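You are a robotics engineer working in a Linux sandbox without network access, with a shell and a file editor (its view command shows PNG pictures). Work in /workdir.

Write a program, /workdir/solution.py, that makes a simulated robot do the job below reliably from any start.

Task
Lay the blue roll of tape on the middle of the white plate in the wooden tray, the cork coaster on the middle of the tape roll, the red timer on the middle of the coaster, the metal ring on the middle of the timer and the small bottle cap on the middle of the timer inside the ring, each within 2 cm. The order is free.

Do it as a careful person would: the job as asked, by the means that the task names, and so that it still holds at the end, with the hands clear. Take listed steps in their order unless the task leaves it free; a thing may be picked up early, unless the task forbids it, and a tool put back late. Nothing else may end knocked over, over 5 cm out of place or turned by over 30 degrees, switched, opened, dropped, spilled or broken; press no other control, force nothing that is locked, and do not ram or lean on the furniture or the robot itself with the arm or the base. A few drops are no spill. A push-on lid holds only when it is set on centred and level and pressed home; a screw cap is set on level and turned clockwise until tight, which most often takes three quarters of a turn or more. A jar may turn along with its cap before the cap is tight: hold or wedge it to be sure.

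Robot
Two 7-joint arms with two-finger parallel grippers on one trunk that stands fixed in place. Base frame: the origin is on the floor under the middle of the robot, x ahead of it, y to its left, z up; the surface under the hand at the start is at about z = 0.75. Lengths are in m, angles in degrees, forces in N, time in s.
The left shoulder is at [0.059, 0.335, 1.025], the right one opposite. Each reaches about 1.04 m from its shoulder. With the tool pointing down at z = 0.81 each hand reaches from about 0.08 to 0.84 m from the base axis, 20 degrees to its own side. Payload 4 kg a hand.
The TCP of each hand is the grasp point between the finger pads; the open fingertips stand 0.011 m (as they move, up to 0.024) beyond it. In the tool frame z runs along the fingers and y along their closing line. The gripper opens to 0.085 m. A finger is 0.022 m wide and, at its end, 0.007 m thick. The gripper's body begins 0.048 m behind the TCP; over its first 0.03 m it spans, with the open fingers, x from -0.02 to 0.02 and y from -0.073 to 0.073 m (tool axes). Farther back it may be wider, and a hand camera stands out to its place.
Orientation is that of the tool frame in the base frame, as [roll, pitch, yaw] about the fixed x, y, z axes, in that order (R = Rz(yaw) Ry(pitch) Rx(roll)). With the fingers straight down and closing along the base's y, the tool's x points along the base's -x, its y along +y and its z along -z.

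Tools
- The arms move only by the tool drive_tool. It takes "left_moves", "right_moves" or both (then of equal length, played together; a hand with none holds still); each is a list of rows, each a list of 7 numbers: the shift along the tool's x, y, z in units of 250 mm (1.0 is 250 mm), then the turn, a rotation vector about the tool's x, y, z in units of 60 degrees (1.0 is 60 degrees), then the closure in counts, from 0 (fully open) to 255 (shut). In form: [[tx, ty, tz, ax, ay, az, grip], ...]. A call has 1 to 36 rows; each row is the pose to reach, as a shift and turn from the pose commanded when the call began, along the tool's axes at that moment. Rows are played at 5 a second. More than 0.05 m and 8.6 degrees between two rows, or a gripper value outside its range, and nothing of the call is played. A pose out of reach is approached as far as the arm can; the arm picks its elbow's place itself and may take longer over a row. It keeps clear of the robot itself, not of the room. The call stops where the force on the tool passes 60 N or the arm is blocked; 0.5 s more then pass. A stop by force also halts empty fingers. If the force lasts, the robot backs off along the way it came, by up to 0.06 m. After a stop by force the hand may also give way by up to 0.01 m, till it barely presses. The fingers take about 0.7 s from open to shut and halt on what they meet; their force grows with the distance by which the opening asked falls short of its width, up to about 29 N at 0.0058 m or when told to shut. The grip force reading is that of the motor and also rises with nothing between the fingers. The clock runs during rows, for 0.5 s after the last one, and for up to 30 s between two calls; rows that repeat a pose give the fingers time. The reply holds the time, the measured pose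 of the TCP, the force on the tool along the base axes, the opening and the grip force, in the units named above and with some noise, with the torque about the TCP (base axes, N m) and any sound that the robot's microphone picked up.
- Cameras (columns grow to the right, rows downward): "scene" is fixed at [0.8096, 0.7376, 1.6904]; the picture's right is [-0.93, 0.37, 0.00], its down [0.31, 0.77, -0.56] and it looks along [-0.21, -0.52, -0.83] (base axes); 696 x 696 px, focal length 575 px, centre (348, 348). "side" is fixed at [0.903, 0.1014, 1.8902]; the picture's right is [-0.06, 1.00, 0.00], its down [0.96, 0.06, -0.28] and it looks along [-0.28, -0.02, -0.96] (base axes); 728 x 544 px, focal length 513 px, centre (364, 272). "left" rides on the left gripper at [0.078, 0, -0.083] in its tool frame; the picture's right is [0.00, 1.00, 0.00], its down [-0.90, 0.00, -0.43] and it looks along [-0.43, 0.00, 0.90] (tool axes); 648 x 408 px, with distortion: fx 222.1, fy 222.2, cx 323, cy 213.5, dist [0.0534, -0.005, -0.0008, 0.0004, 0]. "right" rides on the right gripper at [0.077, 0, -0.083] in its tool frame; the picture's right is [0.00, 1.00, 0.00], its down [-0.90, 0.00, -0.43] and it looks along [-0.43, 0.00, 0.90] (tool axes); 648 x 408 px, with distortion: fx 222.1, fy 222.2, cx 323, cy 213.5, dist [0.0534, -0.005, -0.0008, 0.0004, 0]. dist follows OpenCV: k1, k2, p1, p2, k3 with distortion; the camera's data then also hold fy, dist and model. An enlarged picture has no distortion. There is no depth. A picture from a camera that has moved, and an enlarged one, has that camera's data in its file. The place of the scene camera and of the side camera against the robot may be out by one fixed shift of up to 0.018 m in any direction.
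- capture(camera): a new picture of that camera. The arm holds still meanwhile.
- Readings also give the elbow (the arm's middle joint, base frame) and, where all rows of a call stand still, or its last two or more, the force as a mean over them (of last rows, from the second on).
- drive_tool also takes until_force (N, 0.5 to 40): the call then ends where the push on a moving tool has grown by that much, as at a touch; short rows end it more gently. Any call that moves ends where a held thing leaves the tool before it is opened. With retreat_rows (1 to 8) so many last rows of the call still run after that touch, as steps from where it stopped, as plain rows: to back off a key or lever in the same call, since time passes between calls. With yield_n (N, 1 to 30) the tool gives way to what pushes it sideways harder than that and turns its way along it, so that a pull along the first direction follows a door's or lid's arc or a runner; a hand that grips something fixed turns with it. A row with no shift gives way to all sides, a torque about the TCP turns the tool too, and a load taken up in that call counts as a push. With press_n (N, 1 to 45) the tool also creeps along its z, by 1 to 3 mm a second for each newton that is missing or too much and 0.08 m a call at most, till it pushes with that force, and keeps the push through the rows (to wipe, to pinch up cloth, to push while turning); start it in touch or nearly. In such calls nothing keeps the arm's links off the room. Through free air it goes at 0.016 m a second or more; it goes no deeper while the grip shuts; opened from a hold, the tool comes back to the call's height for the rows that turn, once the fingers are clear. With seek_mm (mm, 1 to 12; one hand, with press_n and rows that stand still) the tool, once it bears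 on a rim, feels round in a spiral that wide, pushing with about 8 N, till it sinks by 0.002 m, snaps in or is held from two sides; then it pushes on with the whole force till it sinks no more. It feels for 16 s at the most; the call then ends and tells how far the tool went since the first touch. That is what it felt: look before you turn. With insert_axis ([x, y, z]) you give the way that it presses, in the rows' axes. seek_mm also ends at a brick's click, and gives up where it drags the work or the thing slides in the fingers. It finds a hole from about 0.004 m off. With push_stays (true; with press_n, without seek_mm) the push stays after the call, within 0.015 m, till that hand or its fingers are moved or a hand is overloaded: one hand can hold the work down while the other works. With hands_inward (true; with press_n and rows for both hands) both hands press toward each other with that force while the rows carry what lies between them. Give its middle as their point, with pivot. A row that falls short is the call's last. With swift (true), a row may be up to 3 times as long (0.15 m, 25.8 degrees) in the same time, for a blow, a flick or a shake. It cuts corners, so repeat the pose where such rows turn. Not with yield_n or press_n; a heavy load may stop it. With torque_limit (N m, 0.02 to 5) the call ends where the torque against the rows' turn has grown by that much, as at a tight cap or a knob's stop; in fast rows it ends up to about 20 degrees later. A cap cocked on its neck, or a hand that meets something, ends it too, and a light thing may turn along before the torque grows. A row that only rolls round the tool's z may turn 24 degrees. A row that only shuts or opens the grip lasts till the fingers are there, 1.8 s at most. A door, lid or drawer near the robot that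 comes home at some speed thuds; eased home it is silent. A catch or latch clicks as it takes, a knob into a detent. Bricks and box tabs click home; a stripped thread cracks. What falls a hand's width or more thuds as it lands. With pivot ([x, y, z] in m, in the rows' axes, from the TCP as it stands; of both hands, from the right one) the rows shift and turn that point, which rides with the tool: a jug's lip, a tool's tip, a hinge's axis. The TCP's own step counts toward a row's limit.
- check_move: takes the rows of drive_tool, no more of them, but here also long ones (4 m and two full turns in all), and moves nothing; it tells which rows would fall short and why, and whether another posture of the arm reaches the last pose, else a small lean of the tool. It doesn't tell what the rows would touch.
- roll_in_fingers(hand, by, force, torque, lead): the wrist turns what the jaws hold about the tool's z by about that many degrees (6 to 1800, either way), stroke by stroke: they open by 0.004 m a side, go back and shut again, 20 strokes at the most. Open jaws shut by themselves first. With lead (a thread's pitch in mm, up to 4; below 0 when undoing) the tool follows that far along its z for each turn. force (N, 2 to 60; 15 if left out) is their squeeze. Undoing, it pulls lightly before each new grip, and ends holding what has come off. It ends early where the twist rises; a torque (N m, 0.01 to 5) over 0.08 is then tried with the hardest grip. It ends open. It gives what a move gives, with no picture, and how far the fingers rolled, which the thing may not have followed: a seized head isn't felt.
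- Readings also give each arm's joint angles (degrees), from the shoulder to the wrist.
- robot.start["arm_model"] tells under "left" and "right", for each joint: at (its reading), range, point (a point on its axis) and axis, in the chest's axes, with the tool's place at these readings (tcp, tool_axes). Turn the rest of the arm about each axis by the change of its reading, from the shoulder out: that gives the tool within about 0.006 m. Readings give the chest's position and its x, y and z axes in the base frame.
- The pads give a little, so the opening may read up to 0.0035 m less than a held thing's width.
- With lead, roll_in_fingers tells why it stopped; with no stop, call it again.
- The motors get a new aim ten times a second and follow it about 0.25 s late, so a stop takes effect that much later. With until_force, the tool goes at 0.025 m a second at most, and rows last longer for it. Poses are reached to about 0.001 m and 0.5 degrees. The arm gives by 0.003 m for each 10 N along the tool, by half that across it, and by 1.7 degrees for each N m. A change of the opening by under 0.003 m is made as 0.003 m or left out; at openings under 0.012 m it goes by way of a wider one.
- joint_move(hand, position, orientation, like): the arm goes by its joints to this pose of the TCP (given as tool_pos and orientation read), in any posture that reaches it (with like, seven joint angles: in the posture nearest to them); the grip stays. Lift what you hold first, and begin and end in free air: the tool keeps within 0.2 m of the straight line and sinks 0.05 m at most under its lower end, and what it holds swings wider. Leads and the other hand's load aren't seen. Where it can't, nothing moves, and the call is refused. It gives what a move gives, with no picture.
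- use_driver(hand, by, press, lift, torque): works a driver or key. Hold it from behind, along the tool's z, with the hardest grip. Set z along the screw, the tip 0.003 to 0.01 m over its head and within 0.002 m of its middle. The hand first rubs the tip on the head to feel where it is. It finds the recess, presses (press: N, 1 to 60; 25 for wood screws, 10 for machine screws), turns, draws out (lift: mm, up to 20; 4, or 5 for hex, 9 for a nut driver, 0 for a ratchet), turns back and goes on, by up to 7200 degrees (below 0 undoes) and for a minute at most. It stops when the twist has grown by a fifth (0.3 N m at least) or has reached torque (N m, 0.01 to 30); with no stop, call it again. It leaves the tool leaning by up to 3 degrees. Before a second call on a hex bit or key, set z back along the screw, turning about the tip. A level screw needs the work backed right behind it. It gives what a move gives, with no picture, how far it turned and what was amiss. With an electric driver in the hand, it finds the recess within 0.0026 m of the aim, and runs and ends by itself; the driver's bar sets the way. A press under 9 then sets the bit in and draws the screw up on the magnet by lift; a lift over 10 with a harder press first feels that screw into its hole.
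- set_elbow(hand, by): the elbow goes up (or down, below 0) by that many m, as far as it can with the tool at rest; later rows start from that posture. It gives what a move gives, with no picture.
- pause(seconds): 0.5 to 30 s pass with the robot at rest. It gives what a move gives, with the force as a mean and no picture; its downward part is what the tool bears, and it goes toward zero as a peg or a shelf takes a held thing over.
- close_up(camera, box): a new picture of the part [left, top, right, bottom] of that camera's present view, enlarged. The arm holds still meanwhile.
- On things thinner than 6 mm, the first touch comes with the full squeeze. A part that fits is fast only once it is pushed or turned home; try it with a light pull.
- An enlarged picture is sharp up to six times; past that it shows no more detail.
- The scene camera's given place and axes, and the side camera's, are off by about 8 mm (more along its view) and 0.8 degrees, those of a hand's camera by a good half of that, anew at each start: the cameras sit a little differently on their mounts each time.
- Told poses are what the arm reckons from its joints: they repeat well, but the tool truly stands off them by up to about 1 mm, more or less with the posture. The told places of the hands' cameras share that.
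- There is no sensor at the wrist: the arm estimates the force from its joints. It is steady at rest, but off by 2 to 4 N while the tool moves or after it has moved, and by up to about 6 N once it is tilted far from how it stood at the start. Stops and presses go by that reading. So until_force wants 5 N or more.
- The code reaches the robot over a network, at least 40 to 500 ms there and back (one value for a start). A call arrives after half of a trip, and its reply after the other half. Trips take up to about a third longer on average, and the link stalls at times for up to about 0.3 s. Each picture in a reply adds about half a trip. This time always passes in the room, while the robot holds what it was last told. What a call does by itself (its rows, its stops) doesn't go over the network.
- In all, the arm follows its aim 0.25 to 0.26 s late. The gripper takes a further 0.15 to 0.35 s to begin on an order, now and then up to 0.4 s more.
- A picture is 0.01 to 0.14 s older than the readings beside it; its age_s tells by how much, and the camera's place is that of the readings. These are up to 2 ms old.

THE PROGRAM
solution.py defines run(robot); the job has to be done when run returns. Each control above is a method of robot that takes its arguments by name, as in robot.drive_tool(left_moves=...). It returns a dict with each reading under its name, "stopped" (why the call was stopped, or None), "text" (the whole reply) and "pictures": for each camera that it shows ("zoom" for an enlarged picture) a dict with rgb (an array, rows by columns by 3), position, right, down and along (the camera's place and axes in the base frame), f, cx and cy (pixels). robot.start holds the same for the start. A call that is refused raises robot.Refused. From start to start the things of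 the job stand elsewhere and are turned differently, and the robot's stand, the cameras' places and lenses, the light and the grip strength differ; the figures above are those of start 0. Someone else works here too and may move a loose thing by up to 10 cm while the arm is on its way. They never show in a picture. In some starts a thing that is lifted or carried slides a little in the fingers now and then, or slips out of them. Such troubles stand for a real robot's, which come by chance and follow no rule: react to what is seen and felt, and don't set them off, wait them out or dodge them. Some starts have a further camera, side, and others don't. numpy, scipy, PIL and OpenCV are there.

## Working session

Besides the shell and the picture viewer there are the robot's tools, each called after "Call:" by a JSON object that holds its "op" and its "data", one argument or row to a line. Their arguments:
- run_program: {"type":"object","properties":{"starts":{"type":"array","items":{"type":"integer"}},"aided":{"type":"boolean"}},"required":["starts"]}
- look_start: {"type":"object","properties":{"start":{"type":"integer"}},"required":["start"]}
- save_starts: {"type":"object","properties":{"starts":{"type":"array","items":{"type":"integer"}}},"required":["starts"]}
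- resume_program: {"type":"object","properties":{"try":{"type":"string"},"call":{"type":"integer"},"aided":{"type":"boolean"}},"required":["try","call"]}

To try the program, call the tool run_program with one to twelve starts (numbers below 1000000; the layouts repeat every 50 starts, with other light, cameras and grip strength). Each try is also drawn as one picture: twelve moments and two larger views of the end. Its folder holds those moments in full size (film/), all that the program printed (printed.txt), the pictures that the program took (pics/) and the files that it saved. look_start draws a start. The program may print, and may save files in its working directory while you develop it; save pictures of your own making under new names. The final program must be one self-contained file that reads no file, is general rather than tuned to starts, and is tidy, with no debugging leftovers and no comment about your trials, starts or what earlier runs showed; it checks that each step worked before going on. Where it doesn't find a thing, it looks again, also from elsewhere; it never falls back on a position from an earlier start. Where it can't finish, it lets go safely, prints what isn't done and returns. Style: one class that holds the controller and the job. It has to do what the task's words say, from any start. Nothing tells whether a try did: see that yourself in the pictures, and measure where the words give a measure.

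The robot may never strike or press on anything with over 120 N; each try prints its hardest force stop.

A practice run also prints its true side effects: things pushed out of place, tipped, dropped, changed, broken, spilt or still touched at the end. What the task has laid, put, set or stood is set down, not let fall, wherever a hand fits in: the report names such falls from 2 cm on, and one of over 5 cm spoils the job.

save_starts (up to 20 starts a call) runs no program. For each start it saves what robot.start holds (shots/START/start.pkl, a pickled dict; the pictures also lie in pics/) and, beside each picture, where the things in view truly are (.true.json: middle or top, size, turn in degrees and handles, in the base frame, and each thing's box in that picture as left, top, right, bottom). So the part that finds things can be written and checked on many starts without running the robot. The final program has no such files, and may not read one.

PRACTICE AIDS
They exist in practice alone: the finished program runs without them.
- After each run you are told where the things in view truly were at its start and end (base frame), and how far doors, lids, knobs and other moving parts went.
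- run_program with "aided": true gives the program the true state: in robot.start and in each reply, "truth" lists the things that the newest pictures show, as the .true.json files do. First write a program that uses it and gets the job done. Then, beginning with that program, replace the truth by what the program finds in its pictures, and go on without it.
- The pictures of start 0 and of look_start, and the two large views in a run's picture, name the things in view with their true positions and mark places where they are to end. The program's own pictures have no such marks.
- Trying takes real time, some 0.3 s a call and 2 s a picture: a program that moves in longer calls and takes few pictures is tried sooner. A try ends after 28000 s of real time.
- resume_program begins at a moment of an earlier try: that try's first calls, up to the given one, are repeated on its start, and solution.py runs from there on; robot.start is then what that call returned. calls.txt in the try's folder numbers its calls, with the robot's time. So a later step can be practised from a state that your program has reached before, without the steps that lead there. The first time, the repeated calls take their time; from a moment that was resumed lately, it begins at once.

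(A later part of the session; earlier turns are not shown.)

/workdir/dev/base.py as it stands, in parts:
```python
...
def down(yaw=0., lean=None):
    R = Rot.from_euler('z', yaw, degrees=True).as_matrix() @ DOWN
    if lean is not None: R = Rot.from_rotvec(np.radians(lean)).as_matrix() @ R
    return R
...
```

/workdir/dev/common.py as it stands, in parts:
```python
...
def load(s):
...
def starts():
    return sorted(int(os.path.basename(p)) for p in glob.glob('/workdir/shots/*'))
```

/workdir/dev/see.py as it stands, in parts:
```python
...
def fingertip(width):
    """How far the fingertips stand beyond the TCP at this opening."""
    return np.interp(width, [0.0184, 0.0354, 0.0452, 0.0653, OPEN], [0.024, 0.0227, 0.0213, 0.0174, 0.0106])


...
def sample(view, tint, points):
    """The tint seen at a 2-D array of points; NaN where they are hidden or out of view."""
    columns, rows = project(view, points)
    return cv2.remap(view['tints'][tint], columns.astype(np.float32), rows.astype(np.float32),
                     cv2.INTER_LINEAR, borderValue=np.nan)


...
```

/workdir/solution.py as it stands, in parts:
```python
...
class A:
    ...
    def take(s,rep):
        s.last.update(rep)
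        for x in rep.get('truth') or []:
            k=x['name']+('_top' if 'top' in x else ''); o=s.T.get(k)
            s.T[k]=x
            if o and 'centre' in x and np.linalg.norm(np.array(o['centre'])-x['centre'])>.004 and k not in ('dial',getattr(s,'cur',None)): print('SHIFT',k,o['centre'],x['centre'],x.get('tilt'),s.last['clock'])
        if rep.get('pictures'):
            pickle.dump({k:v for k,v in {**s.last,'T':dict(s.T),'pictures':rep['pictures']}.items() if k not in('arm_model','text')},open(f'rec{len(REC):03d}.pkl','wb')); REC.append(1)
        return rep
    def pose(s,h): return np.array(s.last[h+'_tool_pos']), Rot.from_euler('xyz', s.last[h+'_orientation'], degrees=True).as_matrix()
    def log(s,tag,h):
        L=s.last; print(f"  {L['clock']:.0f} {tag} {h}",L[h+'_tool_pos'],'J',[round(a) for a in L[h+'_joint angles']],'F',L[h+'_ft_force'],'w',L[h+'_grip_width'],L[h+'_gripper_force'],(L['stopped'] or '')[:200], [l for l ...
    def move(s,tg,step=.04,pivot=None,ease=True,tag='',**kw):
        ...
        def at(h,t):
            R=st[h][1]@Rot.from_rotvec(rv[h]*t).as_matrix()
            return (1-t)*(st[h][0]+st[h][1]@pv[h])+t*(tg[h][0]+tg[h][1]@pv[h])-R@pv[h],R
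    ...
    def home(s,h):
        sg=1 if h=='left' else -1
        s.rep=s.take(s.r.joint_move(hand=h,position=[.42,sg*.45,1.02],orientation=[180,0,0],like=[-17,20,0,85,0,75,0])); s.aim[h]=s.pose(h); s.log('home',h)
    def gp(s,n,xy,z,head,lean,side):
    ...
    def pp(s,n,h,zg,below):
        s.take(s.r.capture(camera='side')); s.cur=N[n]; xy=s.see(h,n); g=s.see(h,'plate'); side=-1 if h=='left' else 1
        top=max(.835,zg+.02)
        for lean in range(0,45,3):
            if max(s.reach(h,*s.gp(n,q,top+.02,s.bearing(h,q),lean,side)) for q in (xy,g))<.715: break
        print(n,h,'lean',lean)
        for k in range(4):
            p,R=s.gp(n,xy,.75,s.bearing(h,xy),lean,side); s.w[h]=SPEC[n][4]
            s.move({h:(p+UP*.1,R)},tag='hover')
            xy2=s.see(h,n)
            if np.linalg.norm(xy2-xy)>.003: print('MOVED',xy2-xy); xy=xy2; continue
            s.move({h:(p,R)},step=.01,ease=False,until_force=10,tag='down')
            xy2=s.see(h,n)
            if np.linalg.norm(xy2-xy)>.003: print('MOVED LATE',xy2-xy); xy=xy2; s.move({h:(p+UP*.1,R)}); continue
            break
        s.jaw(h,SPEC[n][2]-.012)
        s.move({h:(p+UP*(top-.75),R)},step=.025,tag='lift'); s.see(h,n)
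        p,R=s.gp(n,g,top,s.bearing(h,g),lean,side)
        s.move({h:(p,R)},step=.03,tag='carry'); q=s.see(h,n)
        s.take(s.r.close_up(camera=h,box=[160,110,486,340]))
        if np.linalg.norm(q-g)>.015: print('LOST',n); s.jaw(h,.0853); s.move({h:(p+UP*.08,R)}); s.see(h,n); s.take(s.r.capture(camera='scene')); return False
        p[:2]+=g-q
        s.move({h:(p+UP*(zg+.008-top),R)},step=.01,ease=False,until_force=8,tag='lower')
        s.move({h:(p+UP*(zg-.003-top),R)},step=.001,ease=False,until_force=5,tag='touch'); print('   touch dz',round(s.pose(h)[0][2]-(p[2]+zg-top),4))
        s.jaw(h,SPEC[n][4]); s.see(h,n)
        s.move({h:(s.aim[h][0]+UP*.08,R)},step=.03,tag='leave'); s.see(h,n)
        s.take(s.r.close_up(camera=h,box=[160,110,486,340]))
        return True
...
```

View /workdir/dev/m.png

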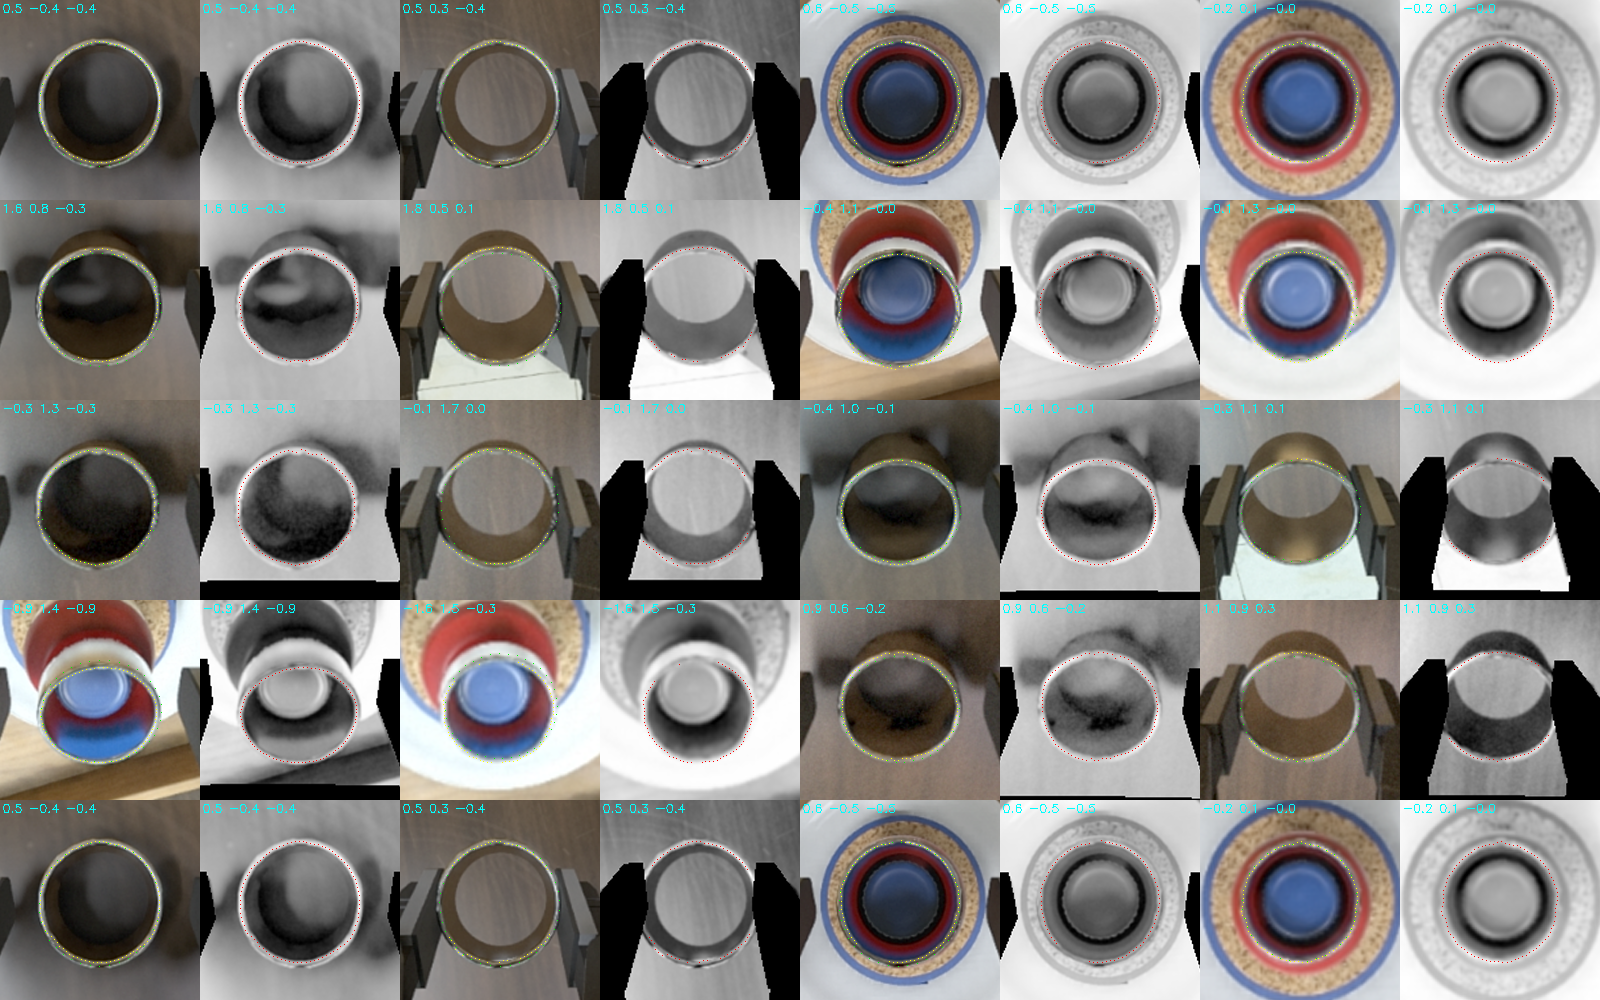

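```bash
cd /workdir/dev; cat > main.py <<'E'
"""Stacks the tape roll, coaster, timer, cap and ring on the middle of the plate in the tray.

Every thing is round, so it is found by matching its outline in the pictures of the hand
cameras, which are first calibrated on the plate. One hand carries the tape, timer, cap and
ring. The coaster is wider than a gripper opens, so both hands pinch it between the backs of
their fingers. The stack is looked over after every step, and what isn't right is done again.

A thing's place ("spot") is the middle of its underside, in the base frame.
"""
from collections import namedtuple
from itertools import product

import cv2
import numpy as np
from scipy.optimize import least_squares
from scipy.spatial.transform import Rotation

UP = np.array([0.0, 0.0, 1.0])
TABLE = 0.75
TABLE_MIDDLE = np.array([0.6, 0.0, TABLE])
TABLE_SPAN = np.array([0.4, 0.8])
TRAY_HALF = np.array([0.155, 0.23])
TRAY_FLOOR, TRAY_RIM, TRAY_TOP = TABLE + 0.009, TABLE + 0.05, TABLE + 0.062
PLATE_FLOOR = 0.006

SIDES = {'left': 1, 'right': -1}
OPEN = 0.0853
WRIST = 0.3095                               # from the TCP back to the middle of the wrist
REACH = (0.29, 0.712)                        # from the shoulder to the middle of the wrist
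CAMERA = np.array([0.078, 0.0, -0.083])      # in the tool frame
SIGHT = np.array([-0.259, 0.0, 0.966])       # a line of sight that passes clear of the fingers
READY_JOINTS = [-17, 20, 0, 85, 0, 75, 0]
TRAVEL_HEIGHT = TABLE + 0.2
HOVER = 0.1

# outline: (radius, height) of the level circles whose hull shows in the thing's tint.
# slack: how far off the middle of its support the thing may lie before it is laid again.
Thing = namedtuple('Thing', 'radius height tint outline support slack')
THINGS = {
    'plate': Thing(0.100, 0.020, 'pale', [(0.100, 0.020)], None, None),
    'tape': Thing(0.056, 0.025, 'blue', [(0.056, 0.0), (0.056, 0.025)], 'plate', 0.009),
    'coaster': Thing(0.050, 0.006, 'tan', [(0.050, 0.003), (0.050, 0.006)], 'tape', 0.009),
    'timer': Thing(0.031, 0.0625, 'red', [(0.020, 0.0625), (0.028, 0.057), (0.031, 0.048)], 'coaster', 0.010),
    'cap': Thing(0.016, 0.013, 'blue', [(0.0155, 0.005), (0.0155, 0.012)], 'timer', 0.005),
    'ring': Thing(0.023, 0.028, 'rim', [(0.021, 0.028)], 'timer', 0.009),
}
ORDER = list(THINGS)

# width: between the pads; opening: on the way in and out; tip: the fingertips' height over the
# thing's underside; aside: of the TCP from the thing's axis; lean: the one liked best. The small
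# things are held leaning, which puts the camera straight over them.
Jaws = namedtuple('Jaws', 'width opening tip aside lean')
JAWS = {
    'tape': Jaws(0.018, 0.040, 0.004, 0.047, 10),
    'coaster': Jaws(OPEN, OPEN, 0.0008, 0.0996, 15),
    'timer': Jaws(0.062, OPEN, 0.010, 0.0, 10),
    'cap': Jaws(0.032, 0.056, 0.002, 0.0, 30),
    'ring': Jaws(0.046, 0.070, 0.005, 0.0, 30),
}
SPREAD, PINCH = 0.01, -0.004                 # of each hand from the coaster's edge

# hands: to which side of the thing each hand stands; pick, place: headings in degrees.
Grip = namedtuple('Grip', 'name hands lean pick place')


class Setback(Exception):
    """A step didn't work out; the job goes on from what is seen next."""


# ---------------------------------------------------------------- geometry

def rays(count):
    angles = np.arange(count) * 2 * np.pi / count
    return np.column_stack([np.cos(angles), np.sin(angles), np.zeros(count)])


def apart(a, b):
    """The level distance between two places."""
    return np.linalg.norm((a - b)[..., :2], axis=-1)


def at_height(spot, z):
    return np.array([spot[0], spot[1], z])


def stance(heading, lean):
    """Tool axes with the fingers down, leaning ahead along the heading, and the camera in front."""
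    return Rotation.from_euler('yz', [-lean, heading], degrees=True).as_matrix() * [1, -1, -1]


def fingertip(width):
    """How far the fingertips stand beyond the TCP at this opening."""
    return np.interp(width, [0.0184, 0.0354, 0.0452, 0.0653, OPEN], [0.024, 0.0227, 0.0213, 0.0174, 0.0106])


def loft(front, back):
    """Points that fill the solid between two rectangles, each given as (x range, y range, z)."""
    ends = [list(product(np.linspace(*xs, 4), np.linspace(*ys, 4), [z])) for xs, ys, z in (front, back)]
    return np.vstack(np.linspace(*ends, 5))


def gripper_parts(width):
    """The convex parts of the fingers and the palm, in the tool frame."""
    tip, half = fingertip(width), width / 2
    pad = loft(((-0.011, 0.011), (half, half + 0.007), tip), ((-0.012, 0.012), (half, half + 0.012), tip - 0.036))
    link = loft(((-0.015, 0.015), (half, half + 0.016), tip - 0.038),
                ((-0.02, 0.02), (0.008, 0.056 + 0.2 * width), -0.066))
    palm = loft(((-0.03, 0.03), (-0.03, 0.03), -0.052), ((-0.04, 0.04), (-0.04, 0.04), -0.085))
    return [pad, link, pad * [1, -1, 1], link * [1, -1, 1], palm]


def hand_points(width):
    """Points that fill the whole hand, in the tool frame."""
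    boxes = [((-0.02, 0.02), (-0.073, 0.073), -0.048, -0.078), ((0.064, 0.1), (-0.014, 0.014), -0.076, -0.11),
             ((-0.065, -0.04), (-0.02, 0.02), -0.068, -0.12), ((-0.046, 0.046), (-0.046, 0.046), -0.09, -0.16)]
    return np.vstack(gripper_parts(width) + [loft((xs, ys, a), (xs, ys, b)) for xs, ys, a, b in boxes])


def hold(grip, spot, heading, gap=SPREAD):
    """The pose of each hand for a thing at spot. The gap counts only where two hands pinch it."""
    jaws, axes, ahead = JAWS[grip.name], stance(heading, grip.lean), stance(heading, 0)[:, 0]
    if len(grip.hands) == 2:
        behind, aside = np.interp(grip.lean, [0, 15], [0.011, 0.003]), jaws.aside + gap
    else:
        behind, aside = np.interp(grip.lean, [0, 40], [0.011, 0.003]), jaws.aside
    lowest_corner = spot - behind * ahead + jaws.tip * UP
    middle = lowest_corner + axes @ [0.011, 0, -fingertip(jaws.width)]
    return {hand: (middle - side * aside * axes[:, 1], axes) for hand, side in grip.hands.items()}


def course(start, end, arch):
    """The poses of the hands as a function of the share of the way; two hands turn about their middle."""
    middles = [np.mean([poses[hand][0] for hand in end], axis=0) for poses in (start, end)]

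    def poses_at(share):
        poses = {}
        for hand in end:
            (p0, axes0), (p1, axes1) = start[hand], end[hand]
            turn = Rotation.from_matrix(axes0.T @ axes1).as_rotvec()
            axes = axes0 @ Rotation.from_rotvec(share * turn).as_matrix()
            offset = (1 - share) * (p0 - middles[0]) @ axes0 + share * (p1 - middles[1]) @ axes1
            middle = (1 - share) * middles[0] + share * middles[1] + 4 * share * (1 - share) * arch * UP
            poses[hand] = middle + axes @ offset, axes
        return poses
    return poses_at


def difference(pose, other):
    """The shift (m) and the turn (degrees) from one pose to another, along the first one's axes."""
    return (other[0] - pose[0]) @ pose[1], Rotation.from_matrix(pose[1].T @ other[1]).as_rotvec(degrees=True)


# ---------------------------------------------------------------- vision

def tints(rgb):
    """Colour measures, scaled so that a thing is above 1 and stands out from its ground by 1 or more."""
    r, g, b = cv2.split(cv2.GaussianBlur(rgb.astype(np.float32), (0, 0), 0.6))
    total = r + g + b + 30
    return {'blue': (b - r) / total / 0.15,
            'red': ((r - g) / total - 0.12) / 0.12,
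            'tan': np.log1p(np.maximum(r - 0.75 * b, 0) / 25) / 0.5,
            'pale': np.log1p(b / 20) / 0.5,
            'rim': np.log1p(np.minimum(np.minimum(r, g), b) / 10) / 0.2}


def project(view, points):
    """The pixel columns and rows of points in the base frame."""
    local = (points - view['position']) @ view['axes']
    depth = np.maximum(local[..., 2], 1e-3)
    x, y = local[..., 0] / depth, local[..., 1] / depth
    k1, k2, p1, p2, k3 = view.get('dist', np.zeros(5))
    r2 = np.minimum(x * x + y * y, 6)
    gain = 1 + r2 * (k1 + r2 * (k2 + r2 * k3))
    x, y = x * gain + 2 * p1 * x * y + p2 * (r2 + 2 * x * x), y * gain + p1 * (r2 + 2 * y * y) + 2 * p2 * x * y
    return view['cx'] - 0.5 + view['f'] * x, view['cy'] - 0.5 + view.get('fy', view['f']) * y


def sample(view, tint, points):
    """The tint seen at a 2-D array of points; NaN where they are hidden or out of view."""
    columns, rows = project(view, points)
    return cv2.remap(view['tints'][tint], columns.astype(np.float32), rows.astype(np.float32),
                     cv2.INTER_LINEAR, borderValue=np.nan)


def level_grid(centre, counts, step):
    xs, ys = (np.arange(-count, count + 1) * step for count in counts)
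    return centre + np.stack(np.broadcast_arrays(xs[:, None], ys, 0), axis=-1)


def scan(view, thing, centre, span):
    """The best match of the thing's outline within span of centre, at that level: its score and spot."""
    step, band = (0.001, 0.003) if thing.tint == 'rim' else (0.002, max(0.004, thing.radius ** 2))
    counts, pad = (np.ones(2) * span / step).astype(int), int((thing.radius + band) / step) + 2
    grid = level_grid(centre, counts + pad, step)
    layers = [(radius, sample(view, thing.tint, grid + height * UP)) for radius, height in thing.outline]

    def along(ray, offset):
        shifts = [(pad + np.round(ray * (radius + offset) / step).astype(int), layer) for radius, layer in layers]
        return [layer[i:i + 2 * counts[0] + 1, j:j + 2 * counts[1] + 1] for (i, j, _), layer in shifts]

    total = seen = 0
    for ray in rays(24):
        inside, outside = along(ray, -band)[-1], np.min(along(ray, band), axis=0)
        if thing.tint == 'rim':
            rim = along(ray, 0)[0]
            contrast = (np.clip(rim - inside, -1, 1) + np.clip(rim - outside, -0.3, 1)) / 2
        else:
            contrast = np.clip(inside - np.maximum(outside, 0), 0, 1)
        total, seen = total + np.nan_to_num(contrast), seen + np.isfinite(contrast)
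    score = cv2.GaussianBlur(total / np.maximum(seen, 16), (0, 0), 0.7)
    best = np.unravel_index(score.argmax(), score.shape)
    return score[best], grid[pad:, pad:][best]


def trace(view, thing, spot, reach):
    """Seeks the thing's edge across the outline that it would have at spot.

    Gives, for each ray in view, the expected point, the ray, how far out the edge lies and whether it is clear.
    """
    ways, step = rays(90), 0.0003
    radii, heights = np.array(thing.outline).T
    sight = spot - view['position']
    outermost = np.argmax(((ways @ sight)[:, None] + radii) / -(sight[2] + heights), axis=1)
    expected = spot + ways * radii[outermost, None] + UP * heights[outermost, None]
    lag = int(max(1.5 * np.linalg.norm(sight) / view['f'], 0.0012) / step)
    offsets = np.arange(-int(reach / step) - lag, int(reach / step) + lag + 1) * step
    profile = sample(view, thing.tint, expected[:, None] + ways[:, None] * offsets[:, None])
    seen = np.isfinite(profile).all(axis=1)
    inner, middle, outer = profile[seen, :-2 * lag], profile[seen, lag:-lag], profile[seen, 2 * lag:]
    response = middle - (inner + outer) / 2 if thing.tint == 'rim' else (inner - outer) * (inner > 0)
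    strength = response.max(axis=1)
    weight = np.maximum(response - 0.7 * strength[:, None], 1e-9)
    weight *= np.abs(np.arange(weight.shape[1]) - response.argmax(axis=1)[:, None]) <= lag
    return expected[seen], ways[seen], weight @ offsets[lag:-lag] / weight.sum(axis=1), strength > 0.4


def fit(view, thing, spot):
    """Fits the outline to the edge near spot.

    Gives the better spot, the share of the outline that fits, the error in its radius and the edge's points.
    """
    spot, grown = spot.copy(), 0.0
    for reach in (0.006, 0.004, 0.002):
        sized = thing._replace(outline=[(radius + grown, height) for radius, height in thing.outline])
        points, ways, offsets, clear = trace(view, sized, spot, reach)
        slopes, change = ways + UP, np.zeros(3)
        for limit in np.linspace(1.5 * reach, reach / 2, 6):
            weight = clear * np.maximum(1 - ((offsets - slopes @ change) / limit) ** 2, 0) ** 2
            change = np.linalg.solve(slopes.T * weight @ slopes + np.diag([0.1, 0.1, 5]), slopes.T * weight @ offsets)
        spot[:2] += change[:2]
        grown += change[2]
    good = weight > 0
    return spot, good.sum() / max(len(good), 45), grown, (points + ways * offsets[:, None])[good]


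def fit_tray(view, plate):
    """The middle and the axes of the tray around the plate."""
    edges = [(side * TRAY_HALF[k] * np.eye(3)[k] + along * TRAY_HALF[1 - k] * np.eye(3)[1 - k], side * np.eye(3)[k])
             for k, side, along in product((0, 1), (-1, 1), np.linspace(-0.9, 0.9, 10))]
    points, outward = np.array(edges).transpose(1, 0, 2)
    middle, yaw = at_height(plate, TRAY_RIM), 0
    for count, step, turns in ((7, 0.018, np.arange(-90, 90, 6)), (5, 0.003, np.arange(-5, 6))):
        middles, matches = level_grid(middle, (count, count), step).reshape(-1, 1, 3), []
        for turn in yaw + turns:
            axes = Rotation.from_euler('z', turn, degrees=True).as_matrix()
            inside, outside = (middles + (points + sign * (step + 0.002) * outward) @ axes.T for sign in (-1, 1))
            ground = np.minimum(sample(view, 'tan', outside), sample(view, 'tan', outside - (TRAY_RIM - TABLE) * UP))
            score = np.nansum(np.clip(sample(view, 'tan', inside) - ground, 0, 1), axis=1)
            matches.append((score.max(), turn, middles[score.argmax(), 0]))
        _, yaw, middle = max(matches, key=lambda match: match[0])
    return middle, Rotation.from_euler('z', yaw, degrees=True).as_matrix()


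def fit_mount(sightings, plate):
    """How a camera sits off its told place (shift and turn, in its own axes), from views of the plate's rim.

    Gives that, the plate's spot and how far the rim's points are left off on average.
    """
    radius, height = THINGS['plate'].outline[0]
    likely = np.array([0.004, 0.004, 0.008, 0.008, 0.008, 0.008])

    def residuals(x):
        parts = [x[:6] / likely]
        for view, points in sightings:
            sights = (points - view['position']) @ view['axes']
            eye, axes = mounted(view, x[:6])
            ways = sights @ axes.T
            rim = eye + ways * ((plate[2] + height - eye[2]) / ways[:, 2:])
            parts.append((apart(rim[:, :2], x[6:]) - radius) / 0.002)
        return np.concatenate(parts)

    result = least_squares(residuals, np.r_[np.zeros(6), plate[:2]], x_scale=0.005)
    return result.x[:6], at_height(result.x[6:], plate[2]), 0.002 * np.abs(result.fun[6:]).mean()


def mounted(view, mount):
    """The place and the axes of a camera that sits off the view's by mount."""
    return view['position'] + view['axes'] @ mount[:3], view['axes'] @ Rotation.from_rotvec(mount[3:]).as_matrix()


def is_bare(view, spot, radius):
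    """Whether the table around spot is in view and shows nothing lying on it."""
    count = int(radius / 0.004)
    patch = sample(view, 'pale', level_grid(spot, (count, count), 0.004))
    return bool(np.abs(patch - cv2.GaussianBlur(patch, (0, 0), 3)).max() < 0.7)


# ---------------------------------------------------------------- the robot and the job

class Stacker:
    def __init__(self, robot):
        self.robot = robot
        self.reading = dict(robot.start)
        self.aim = {hand: self.pose(hand) for hand in SIDES}
        self.opening = dict.fromkeys(SIDES, OPEN)
        self.mount = {hand: np.zeros(6) for hand in SIDES}
        self.shoulder = {hand: np.add(robot.start['chest position'], robot.start['arm_model'][hand]['point'][1])
                         for hand in SIDES}
        self.busy = set()           # the hands that are away from their rest
        self.held = None            # the grip on the thing that is being carried
        self.at = {}                # where the things were last seen
        self.stack = ['plate']      # what lies on the stack, from the bottom up
        self.tray = None
        self.ground = []            # points known to be on the table
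        self.failed = []            # grips that didn't work

    # ------------------------------------------------------------ moving

    def pose(self, hand):
        angles = self.reading[hand + '_orientation']
        return np.array(self.reading[hand + '_tool_pos']), Rotation.from_euler('xyz', angles, degrees=True).as_matrix()

    def rows(self, path):
        """The arguments of drive_tool that lead through a list of poses."""
        moves = {}
        for hand in path[0]:
            closure = int(round(np.clip((OPEN - self.opening[hand]) * 3000, 0, 255)))
            steps = [difference(self.aim[hand], poses[hand]) for poses in path]
            moves[hand + '_moves'] = [[*map(float, shift / 0.25), *map(float, turn / 60), closure] for shift, turn in steps]
        return moves

    def stretch(self, poses):
        """By how much the worst of these poses is too far from its shoulder or too near to it."""
        spans = [np.linalg.norm(p - WRIST * axes[:, 2] - self.shoulder[hand]) for hand, (p, axes) in poses.items()]
        return max(max(spans) - REACH[1], REACH[0] - min(spans))

    def move(self, poses, step=0.04, until_force=None):
        """Goes to the poses at up to step a row. With until_force, tells whether a touch ended the move."""
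        for arch in (0, 0.05, 0.1, 0.2, 0):
            way = course(self.aim, poses, arch)
            marks = [way(share) for share in np.linspace(0, 1, 9)]
            if until_force or max(map(self.stretch, marks[1:-1])) < 0.01:
                break
        legs = [difference(a[hand], b[hand]) for a, b in zip(marks, marks[1:]) for hand in poses]
        count = len(marks) * max(max(np.linalg.norm(shift) / step, np.linalg.norm(turn) / 8) for shift, turn in legs)
        shares = np.linspace(0, 1, min(int(count * (1 if until_force else 1.4)) + 2, 36))
        if not until_force:
            shares = shares * shares * (3 - 2 * shares)
        guard = {'until_force': until_force} if until_force else {}
        self.reading.update(self.robot.drive_tool(**self.rows([*map(way, shares[1:]), poses]), **guard))

        errors = [difference(poses[hand], self.pose(hand)) for hand in poses]
        short = any(np.linalg.norm(shift) > 0.007 or np.linalg.norm(turn) > 2.5 for shift, turn in errors)
        stopped = self.reading['stopped']
        if not stopped and not short:
            self.aim.update(course(poses, {hand: self.pose(hand) for hand in poses}, 0)(0.4))
            return False
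        self.aim.update({hand: self.pose(hand) for hand in poses})
        if stopped and until_force and 'left the tool' not in stopped:
            return True
        raise Setback(stopped or 'a pose was out of reach')

    def shift(self, hands, by, **options):
        return self.move({hand: (self.aim[hand][0] + by, self.aim[hand][1]) for hand in hands}, **options)

    def set_jaws(self, hand, opening):
        self.opening[hand] = opening
        self.reading.update(self.robot.drive_tool(**self.rows([{hand: self.aim[hand]}] * 3)))

    def rise(self, hands):
        """Takes the hands straight up, over everything on the table and the stack."""
        missing = TRAVEL_HEIGHT - min(self.aim[hand][0][2] for hand in hands)
        if missing > 0.01:
            self.shift(hands, missing * UP, step=0.03)

    def travel(self, poses, opening=OPEN):
        """Takes empty hands to the poses by a safe way, with the other hand at rest."""
        self.rest(self.busy - set(poses))
        self.busy.update(poses)
        self.rise(poses)
        self.opening.update(dict.fromkeys(poses, opening))
        above = {hand: (at_height(p, max(p[2], TRAVEL_HEIGHT)), axes) for hand, (p, axes) in poses.items()}
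        self.move(above)
        if any(p[2] < TRAVEL_HEIGHT for p, _ in poses.values()):
            self.move(poses, step=0.03)

    def rest_spot(self, hand):
        return np.array([0.42, 0.47 * SIDES[hand], TABLE + 0.28])

    def rest(self, hands):
        if hands:
            self.rise(hands)
            self.move({hand: (self.rest_spot(hand), stance(0, 0)) for hand in hands})
            self.busy = self.busy - set(hands)

    def unfold(self):
        """Brings both arms to rest by their joints, in the posture that the job is done from."""
        waiting = list(SIDES)
        for hand in waiting * 2:
            if hand in waiting:
                try:
                    self.reading.update(self.robot.joint_move(hand=hand, position=self.rest_spot(hand).tolist(),
                                                              orientation=[180, 0, 0], like=READY_JOINTS))
                except self.robot.Refused:
                    continue
                self.aim[hand] = self.pose(hand)
                waiting.remove(hand)
        self.busy = set(waiting)

    def bearing(self, hand, spot):
        x, y, _ = spot - self.shoulder[hand]
        return np.degrees(np.arctan2(y, x))

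    # ------------------------------------------------------------ looking

    def view(self, camera):
        """A new picture; that of a hand's camera is corrected for its mount and has the fingers blanked out."""
        self.reading.update(self.robot.capture(camera=camera))
        view = dict(self.reading['pictures'][camera])
        view.update(axes=np.column_stack([view['right'], view['down'], view['along']]), tints=tints(view['rgb']))
        if camera in SIDES:
            view['position'], view['axes'] = mounted(view, self.mount[camera])
            position, axes = self.pose(camera)
            for part in gripper_parts(self.reading[camera + '_grip_width']):
                hull = cv2.convexHull(np.column_stack(project(view, position + part @ axes.T)).astype(np.int32))
                for image in view['tints'].values():
                    cv2.fillConvexPoly(image, hull, np.nan)
        return view

    def look_at(self, spot, distance, hand=None, turn=0):
        """A picture of spot from that far off, as nearly from above as a hand can take it."""
        hands = [hand] if hand else sorted(SIDES, key=lambda h: apart(spot, self.shoulder[h]) - 0.2 * (h in self.busy))
        for lean, hand in product(sorted(range(-20, 65, 5), key=lambda lean: abs(lean - 15)), hands[:1]):
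            axes = stance(self.bearing(hand, spot) + turn, lean)
            position = spot - axes @ (CAMERA + distance * SIGHT)
            high = at_height(position, max(position[2], TRAVEL_HEIGHT))
            if max(self.stretch({hand: (p, axes)}) for p in (position, high)) < -0.01:
                self.travel({hand: (position, axes)})
                return self.view(hand)
        raise Setback('a place cannot be looked at')

    def measure(self, view, name, near, span, sure=0.4):
        """Where the view shows the thing within span of near, at that level; None if it doesn't."""
        thing = THINGS[name]
        score, spot = scan(view, thing, near, span)
        spot, share, grown, _ = fit(view, thing, spot)
        return spot if score > sure and share > sure and abs(grown) < 0.001 + 0.07 * thing.radius else None

    def level(self, name, spot):
        """The height at which the thing would lie at spot, off the stack."""
        if name == 'plate':
            return TRAY_FLOOR
        outward = apart(spot, self.at['plate']) + THINGS[name].radius / 2
        if outward < THINGS['plate'].radius + THINGS[name].radius / 2:
            return self.at['plate'][2] + np.interp(outward, [0.058, 0.1], [PLATE_FLOOR, THINGS['plate'].height])
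        return TRAY_FLOOR if self.beyond_tray(spot) < 0 else TABLE

    def spy(self, view, name):
        """Where the view shows a thing that isn't on the stack: at its last place, or anywhere nearby."""
        spot = self.measure(view, name, self.at[name], 0.012) if name in self.at else None
        if spot is None:
            low = np.maximum(view['position'][:2] - 0.35, TABLE_MIDDLE[:2] - TABLE_SPAN)
            high = np.minimum(view['position'][:2] + 0.35, TABLE_MIDDLE[:2] + TABLE_SPAN)
            middle = at_height((low + high) / 2, TRAY_FLOOR if name == 'plate' else TABLE + 0.003)
            spot = self.measure(view, name, middle, (high - low) / 2, sure=0.6)
            if spot is not None:
                spot = self.measure(view, name, at_height(spot, self.level(name, spot)), 0.025, sure=0.6)
        return spot

    def note(self, view, names):
        for name in names:
            spot = self.spy(view, name)
            if spot is not None:
                self.at[name] = spot

    def leads(self, names):
        """Places worth a look: where a fixed camera seems to show a missing thing, then the whole table."""
        for camera in [camera for camera in ('side', 'scene') if camera in self.robot.start['pictures']]:
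            self.rest(self.busy)
            view = self.view(camera)
            matches = [(name, *scan(view, THINGS[name], TABLE_MIDDLE, TABLE_SPAN)) for name in names if name not in self.at]
            for name, score, spot in sorted(matches, key=lambda match: -match[2][1]):
                if score > 0.3 and name not in self.at:
                    yield spot
        for y, xs in zip((0.5, 0.17, -0.17, -0.5), ((0.4, 0.7), (0.7, 0.4)) * 2):
            yield from (np.array([x, y, TABLE]) for x in xs)

    def search(self, names):
        """Looks around till the things are found."""
        for spot in self.leads(names):
            self.note(self.look_at(spot, 0.38), [name for name in names if name not in self.at])
            if all(name in self.at for name in names):
                return

    def calibrate(self, hand):
        """Works out how the hand's camera sits, from views of the plate at several distances and headings."""
        for _ in range(3):
            self.mount[hand], sightings = np.zeros(6), []
            for distance, turn in ((0.42, 0), (0.24, -45), (0.24, 45), (0.42, 45)):
                view = self.look_at(self.at['plate'], distance, hand, turn * SIDES[hand])
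                spot = self.measure(view, 'plate', self.at['plate'], 0.12)
                if spot is not None:
                    sightings.append((view, fit(view, THINGS['plate'], spot)[3]))
            if len(sightings) >= 3:
                self.mount[hand], self.at['plate'], error = fit_mount(sightings, self.at['plate'])
                if error < 0.0008:
                    return
        raise Setback(f'the {hand} camera could not be calibrated')

    def survey(self):
        self.unfold()
        self.search(['plate'])
        if 'plate' not in self.at:
            raise Setback('the plate was not found')
        for hand in SIDES:
            self.calibrate(hand)
        self.tray = fit_tray(self.view('right'), self.at['plate'])
        self.search(ORDER[1:])
        middle, axes = self.tray
        self.ground = [middle + axes[:, :2] @ (TRAY_HALF * corner) for corner in product((-1, 1), repeat=2)]
        for name, spot in self.at.items():
            self.ground.extend(spot + THINGS[name].radius * rays(12))

    def seat(self, name):
        """The middle of the top of what the thing is to lie on."""
        support = THINGS[name].support
        return self.at[support] + (PLATE_FLOOR if support == 'plate' else THINGS[support].height) * UP

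    def inspect(self):
        """Looks at the stack and brings up to date what lies on it, from its top down."""
        layers = ORDER[:len(self.stack) + 1]
        view = self.look_at(self.seat(layers[-1]) + THINGS[layers[-1]].height * UP, 0.24)
        plate = self.measure(view, 'plate', self.at['plate'], 0.12)
        if plate is not None and apart(plate, self.at['plate']) > 0.005:
            moved = plate - self.at['plate']
            for name in self.stack:
                self.at[name] = self.at[name] + moved
            self.tray = fit_tray(self.look_at(plate, 0.42), plate)
        while len(layers) > 1:
            name = layers[-1]
            spot = self.measure(view, name, self.seat(name), THINGS[THINGS[name].support].radius)
            if spot is not None:
                self.at[name] = spot
                break
            if name in self.stack or (name in self.at and apart(self.at[name], self.at['plate']) < 0.03):
                del self.at[name]
            layers.pop()
        self.stack = layers
        if 'ring' in layers:
            cap = self.measure(view, 'cap', self.at['cap'], 0.012)
            self.at['cap'] = self.at['ring'] + 0.02 if cap is None else cap

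    def lies_well(self, name):
        if name == 'plate':
            return True
        if name == 'ring' and apart(self.at['ring'], self.at['cap']) > 0.006:
            return False
        return apart(self.at[name], self.seat(name)) < THINGS[name].slack

    # ------------------------------------------------------------ planning

    def beyond_tray(self, points):
        """How far points lie outside the tray's outer edge, below 0 inside it."""
        middle, axes = self.tray
        over = np.abs(((points - middle) @ axes)[..., :2]) - TRAY_HALF
        return np.linalg.norm(np.maximum(over, 0), axis=-1) + np.minimum(over.max(axis=-1), 0)

    def clearance(self, points, name, floor):
        """The least distance from points, lowered from above, to the tray's walls and to what rises over floor."""
        solids = [(np.abs(self.beyond_tray(points) + 0.01) - 0.01, TRAY_TOP)]
        for other, spot in self.at.items():
            thing = THINGS[other]
            if other != name and spot[2] + thing.height > floor + 0.002 and (other != 'plate' or floor <= TRAY_FLOOR):
                solids.append((apart(points, spot) - thing.radius, spot[2] + thing.height))
        return min(np.hypot(np.maximum(beside, 0), np.maximum(points[:, 2] - top, 0)).min() for beside, top in solids)

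    def headings(self, grip, spot, body):
        """The headings with which the hands can work at spot, each after its cost, the cheapest first."""
        straight = np.mean([self.bearing(hand, spot) for hand in grip.hands])
        options = []
        for turn in range(-60, 61, 10) if len(grip.hands) == 2 else range(-120, 121, 15):
            poses = hold(grip, spot, straight + turn)
            raised = {hand: (at_height(p, TRAVEL_HEIGHT), axes) for hand, (p, axes) in poses.items()}
            stretch = max(self.stretch(poses), self.stretch(raised) - 0.005)
            if stretch < 0:
                room = self.clearance(np.vstack([p + body @ axes.T for p, axes in poses.values()]), grip.name, spot[2])
                if room > 0.005:
                    cost = (turn * len(grip.hands) / 60) ** 2 + max(0.025 - room, 0) / 0.005 + max(stretch + 0.03, 0) / 0.02
                    options.append((cost, straight + turn))
        return sorted(options)

    def plan(self, name, start, goal):
        """The best grip for taking the thing from start to goal; None if there is none."""
        jaws = JAWS[name]
        body = hand_points(jaws.opening)
        if name == 'coaster':
            choices = [SIDES]
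        else:
            choices = [{hand: side} for hand in SIDES for side in ((1, -1) if jaws.aside else (0,))]
        options = []
        for hands, lean in product(choices, range(0, 41, 5)):
            grip = Grip(name, hands, lean, 0, 0)
            picks = self.headings(grip, start, body)
            places = self.headings(grip, goal, body)[:1] if picks else []
            for (pick_cost, pick), (place_cost, place) in product(picks, places):
                alike = sum(old[:2] == grip[:2] and abs(old.pick - pick) < 25 for old in self.failed)
                cost = pick_cost + place_cost + abs(lean - jaws.lean) / 15 + 2 * alike
                if abs(pick - place) < 160:
                    options.append((cost, grip._replace(pick=pick, place=place)))
        return min(options, key=lambda option: option[0])[1] if options else None

    def free_spots(self, name):
        """Spots on the table with room for the thing, the nearest to it first."""
        known = cv2.convexHull(np.float32(self.ground)[:, :2])
        spots = level_grid(TABLE_MIDDLE, (TABLE_SPAN / 0.03).astype(int), 0.03).reshape(-1, 3)
        edge = THINGS[name].radius * rays(16)
        for spot in spots[np.argsort(apart(spots, self.at[name]))]:
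            on_table = cv2.pointPolygonTest(known, spot[:2].tolist(), True) > 0.025 and self.beyond_tray(spot) > 0
            if on_table and self.clearance(spot + edge, name, TABLE) > 0.02:
                yield spot

    # ------------------------------------------------------------ handling

    def locate(self, hands, name, near, span):
        """Where the hands' cameras show the thing close to near; None if they don't."""
        spots = [spot for hand in hands if (spot := self.measure(self.view(hand), name, near, span)) is not None]
        return np.mean(spots, axis=0) if spots else None

    def is_still_there(self, hands, name, within):
        """Looks at the thing and its neighbours; tells whether it is that close to where it was believed to be."""
        believed, views = self.at[name], [self.view(hand) for hand in hands]
        self.note(views[0], [other for other in self.at if other != name and other not in self.stack])
        spots = [spot for view in views if (spot := self.spy(view, name)) is not None]
        if not spots:
            del self.at[name]
            return False
        self.at[name] = np.mean(spots, axis=0)
        return apart(self.at[name], believed) < within

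    def pick(self, grip, goal):
        """Takes hold of the thing; False if it has to be planned anew."""
        name, jaws = grip.name, JAWS[grip.name]
        self.failed.append(grip)
        self.travel(hold(grip, self.at[name] + HOVER * UP, grip.pick), jaws.opening)
        if not self.is_still_there(grip.hands, name, 0.01):
            self.failed.pop()
            return False
        spot = self.at[name]
        route = [hold(grip, place + lift * UP, heading) for place, lift, heading in
                 ((spot, 0, grip.pick), (spot, HOVER, grip.pick), (goal, 0.05, grip.place), (goal, 0, grip.place))]
        if any(key.endswith('fall short') for key in self.robot.check_move(**self.rows(route))):
            return False
        self.move(route[1], step=0.01)
        blocked = self.move(route[0], step=0.01, until_force=8)
        if not self.is_still_there(grip.hands, name, 0.004):
            self.failed.pop()
            return False
        if blocked and min(self.aim[hand][0][2] - route[0][hand][0][2] for hand in grip.hands) > 0.003:
            return False
        if name == 'coaster':
            self.move(hold(grip, spot, grip.pick, PINCH), step=0.003)
        else:
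            self.set_jaws(*grip.hands, jaws.width - 0.012)
        self.held = grip
        self.check_hold()
        self.failed.pop()
        return True

    def check_hold(self):
        """Raises a setback if the fingers don't stand as wide as the held thing."""
        name = self.held.name
        if any(abs(self.reading[hand + '_grip_width'] - JAWS[name].width) > 0.006 for hand in self.held.hands):
            raise Setback(f'the {name} is not in the fingers')

    def carry(self, spot, heading, **options):
        """Moves the held thing, as it was gripped, to spot."""
        touched = self.move(hold(self.held, spot, heading, PINCH), **options)
        self.check_hold()
        return touched

    def held_at(self, heading):
        """Where the held thing is, if it hasn't shifted in the grip."""
        poses = hold(self.held, np.zeros(3), heading, PINCH)
        return np.mean([self.pose(hand)[0] - poses[hand][0] for hand in poses], axis=0)

    def drift(self, heading):
        """How far the held thing is seen from where the grip should have it."""
        expected = self.held_at(heading)
        spot = self.locate(self.held.hands, self.held.name, expected, 0.012)
        if spot is None and self.held.name == 'coaster':
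            self.held = None
            raise Setback('the coaster is not between the hands')
        return np.zeros(3) if spot is None else spot - expected

    def target(self, name):
        """Where the thing is to go on the stack; the ring has to pass over the cap."""
        seat = self.seat(name)
        if name != 'ring':
            return seat
        inward = seat - self.at['cap']
        return self.at['cap'] + inward * min(0.5, 0.001 / max(np.linalg.norm(inward), 1e-6))

    def see_top(self, hands, span):
        """Measures the top of the stack anew; tells whether it was seen."""
        top = self.stack[-1]
        spot = self.locate(hands, top, self.at[top], span)
        if spot is not None:
            moved = spot - self.at[top]
            for name in self.stack if np.linalg.norm(moved) > 0.01 else [top]:
                self.at[name] = self.at[name] + moved
        return spot is not None

    def cruise(self, spot):
        """The height at which a carried thing clears the tray's walls and what stands at spot."""
        tops = [at[2] + THINGS[name].height for name, at in self.at.items()
                if name != self.held.name and apart(at, spot) < 0.2]
        return max(TRAY_TOP, spot[2], *tops) + 0.022

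    def bring(self, spot, heading, from_heading):
        """Lifts the held thing and carries it to above spot."""
        here = self.held_at(from_heading)
        if here[2] < self.cruise(here) - 0.005:
            self.carry(at_height(here, self.cruise(here)), from_heading, step=0.02)
        self.carry(at_height(spot, self.cruise(spot)), heading, step=0.025)

    def lower(self, spot, heading):
        """Lowers the held thing onto spot; gives how far above it the touch came, or None without one."""
        if self.held.name == 'coaster':
            if self.carry(spot + 0.0005 * UP, heading, step=0.004, until_force=7):
                self.shift(self.held.hands, 0.001 * UP)
        elif not self.carry(spot - 0.007 * UP, heading, step=0.001, until_force=5):
            return None
        return self.held_at(heading)[2] - spot[2]

    def release(self):
        grip, self.held = self.held, None
        if grip.name == 'coaster':
            self.move({hand: (self.aim[hand][0] - side * (SPREAD - PINCH) * self.aim[hand][1][:, 1], self.aim[hand][1])
                       for hand, side in grip.hands.items()}, step=0.003)
        else:
            self.set_jaws(*grip.hands, JAWS[grip.name].opening)
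        self.rise(grip.hands)

    def set_down(self, heading, spot=None):
        """Sets the held thing down on spot, or on the stack, once its support is felt."""
        name, hands = self.held.name, self.held.hands
        for _ in range(3):
            goal = self.target(name) if spot is None else spot
            if self.carry(goal + 0.02 * UP, heading, step=0.01, until_force=7):
                break
            drift = self.drift(heading)
            goal = goal - drift
            self.carry(goal + 0.02 * UP, heading, step=0.005)
            early = self.lower(goal, heading)
            if early is not None and early < (0.008 if name == 'ring' and spot is None else 0.016):
                self.at[name] = goal + drift
                return self.release()
            self.shift(hands, 0.03 * UP, step=0.01)
            if spot is None and not self.see_top(hands, 0.012):
                break
        raise Setback(f'the {name} found no proper support')

    def transfer(self, name, spot=None):
        """Takes the thing to spot on the table, or onto the stack; False if there is no grip for that."""
        for _ in range(6):
            if name not in self.at:
                self.search([name])
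            if name not in self.at:
                raise Setback(f'the {name} was not found')
            goal = self.target(name) if spot is None else spot
            grip = self.plan(name, self.at[name], goal)
            if grip is None:
                return False
            if self.pick(grip, goal):
                break
        else:
            raise Setback(f'the {name} could not be gripped')
        origin = self.at[name]
        try:
            if spot is None:
                self.bring(goal - 0.07 * stance(grip.place, 0)[:, 0], grip.place, grip.pick)
                if not self.see_top(grip.hands, 0.12):
                    raise Setback(f'the {self.stack[-1]} is not where it was')
                self.bring(self.target(name), grip.place, grip.place)
            else:
                self.bring(goal, grip.place, grip.pick)
            self.set_down(grip.place, spot)
        except Setback:
            self.put_back(origin)
            raise
        return True

    def put_back(self, origin):
        """After a setback, returns a thing that is still held to where it came from."""
        if self.held:
            self.check_hold()
            axes = self.aim[next(iter(self.held.hands))][1]
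            self.bring(origin, self.held.pick, np.degrees(np.arctan2(axes[0, 1], -axes[1, 1])))
            self.set_down(self.held.pick, origin)

    def let_go(self):
        """Frees the hands wherever they are: lowers what they still hold till it touches, opens and rises."""
        if self.held:
            hands, width = self.held.hands, JAWS[self.held.name].width
            if all(self.reading[hand + '_grip_width'] > width - 0.006 for hand in hands):
                drop = min(self.aim[hand][0][2] for hand in hands) - TABLE
                self.shift(hands, -drop * UP, step=0.005, until_force=6)
            self.release()
        if self.busy:
            self.rise(self.busy)

    def slide_coaster(self, spot):
        """Presses two fingertips on the coaster and draws it along the table to spot."""
        start, opening = self.at['coaster'], 0.04
        body = hand_points(opening)
        options = []
        for hand, lean, heading in product(SIDES, (0, -10, 10, 20), range(-90, 91, 30)):
            axes = stance(heading, lean)
            offset = (THINGS['coaster'].height + 0.011 * abs(np.sin(np.radians(lean)))) * UP - fingertip(opening) * axes[:, 2]
            way = np.linspace(start, spot, 8) + offset
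            if max(self.stretch({hand: (p, axes)}) for p in way) < 0:
                room = self.clearance(np.vstack([p + body @ axes.T for p in way]), 'coaster', TABLE)
                cost = abs(lean) / 10 + abs(heading - self.bearing(hand, start)) / 90 + max(0.025 - room, 0) / 0.005
                if room > 0.005:
                    options.append((cost + apart(start, self.shoulder[hand]), hand, offset, axes))
        if not options:
            return False
        _, hand, offset, axes = min(options, key=lambda option: option[0])
        self.travel({hand: (start + offset + HOVER * UP, axes)}, opening)
        if self.is_still_there([hand], 'coaster', 0.01):
            self.move({hand: (self.at['coaster'] + offset + 0.006 * UP, axes)}, step=0.01, until_force=8)
            if self.is_still_there([hand], 'coaster', 0.01):
                self.shift([hand], -0.01 * UP, step=0.001, until_force=5)
                way = course(self.aim, {hand: (self.aim[hand][0] + spot - self.at['coaster'], axes)}, 0)
                count = min(int(apart(spot, start) / 0.012) + 3, 36)
                rows = self.rows([way(share) for share in np.linspace(0, 1, count)])
                self.reading.update(self.robot.drive_tool(**rows, press_n=7))
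                self.aim[hand] = self.pose(hand)
                self.at['coaster'] = spot
                self.rise([hand])
                self.is_still_there([hand], 'coaster', 0.01)
        return True

    def set_aside(self, name, suits):
        """Moves the thing to the nearest free spot that suits; False if there is none."""
        for spot in self.free_spots(name):
            if not suits(spot):
                continue
            if name == 'coaster' and self.at[name][2] == TABLE:
                swept = np.vstack([p + THINGS[name].radius * rays(16) for p in np.linspace(self.at[name], spot, 20)])
                room = min(0.008, self.clearance(swept[:16], name, TABLE) - 0.001)
                if self.clearance(swept, name, TABLE) > room and self.slide_coaster(spot):
                    return True
            elif self.plan(name, self.at[name], spot) and is_bare(self.look_at(spot, 0.35), spot, THINGS[name].radius + 0.01):
                return self.transfer(name, spot)
        return False

    def make_room(self, name):
        """For a thing that cannot be taken to the stack from where it lies: moves it, or else a neighbour."""
        here, goal = self.at[name], self.target(name)

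        def handy(spot):
            return apart(spot, here) > 0.03 and all(self.plan(name, spot + nudge, goal) for nudge in 0.012 * rays(4))

        if self.set_aside(name, handy):
            return
        loose = [other for other in self.at if other != name and other not in self.stack]
        for other in sorted(loose, key=lambda other: apart(self.at[other], here)):
            if apart(self.at[other], here) < 0.25 and self.set_aside(other, lambda spot: apart(spot, here) > 0.25):
                return
        raise Setback(f'there is no way to grip the {name}')

    # ------------------------------------------------------------ the job

    def advance(self):
        """Checks the stack and does the next step; False once it is complete."""
        self.inspect()
        if not self.lies_well(self.stack[-1]):
            if self.stack.pop() == 'ring':
                self.set_aside('ring', lambda spot: True)
                return True
        if self.stack == ORDER:
            return False
        name = ORDER[len(self.stack)]
        if not self.transfer(name):
            self.make_room(name)
        return True

    def attempt(self, step):
        """Runs a step; after a setback, frees the hands and gives None."""
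        try:
            return step()
        except (Setback, self.robot.Refused) as trouble:
            print('Setback:', trouble)
        try:
            self.let_go()
        except (Setback, self.robot.Refused) as trouble:
            print('While letting go:', trouble)
        return None

    def work(self):
        for _ in range(2):
            if not self.ground:
                self.attempt(self.survey)
        setbacks = 0
        for _ in range(24 if self.ground else 0):
            going = self.attempt(self.advance)
            setbacks += going is None
            if going is False or setbacks > 8:
                break
        self.attempt(lambda: self.rest(self.busy))
        undone = [name for name in ORDER if name not in self.stack or not self.lies_well(name)]
        print('Not done: ' + ', '.join(undone) if undone else 'The stack is complete.')


def run(robot):
    Stacker(robot).work()
E
cat > debug.py <<'E'


# ======================================================== development only
import pickle, traceback, time, builtins
np.set_printoptions(precision=4, suppress=True, linewidth=200)
LOG = open('log.txt', 'w')
def log(*a): builtins.print(*a, file=LOG, flush=True)
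def print(*a): builtins.print(*a); log('PRINT', *a)
TN = {'tape': 'masking tape', 'coaster': 'coaster', 'timer': 'kitchen timer', 'cap': 'lid', 'ring': 'napkin ring', 'plate': 'side plate_top'}
DZ = {'tape': -.0125, 'coaster': -.003, 'timer': -.017, 'cap': -.0065, 'ring': -.014, 'plate': -.006}
class Spy:
    def __init__(s, r): s._r = r; s.start = r.start; s.Refused = r.Refused; s.T = {}; s.n = 0; s.take(r.start)
    def take(s, rep):
        for x in rep.get('truth') or []:
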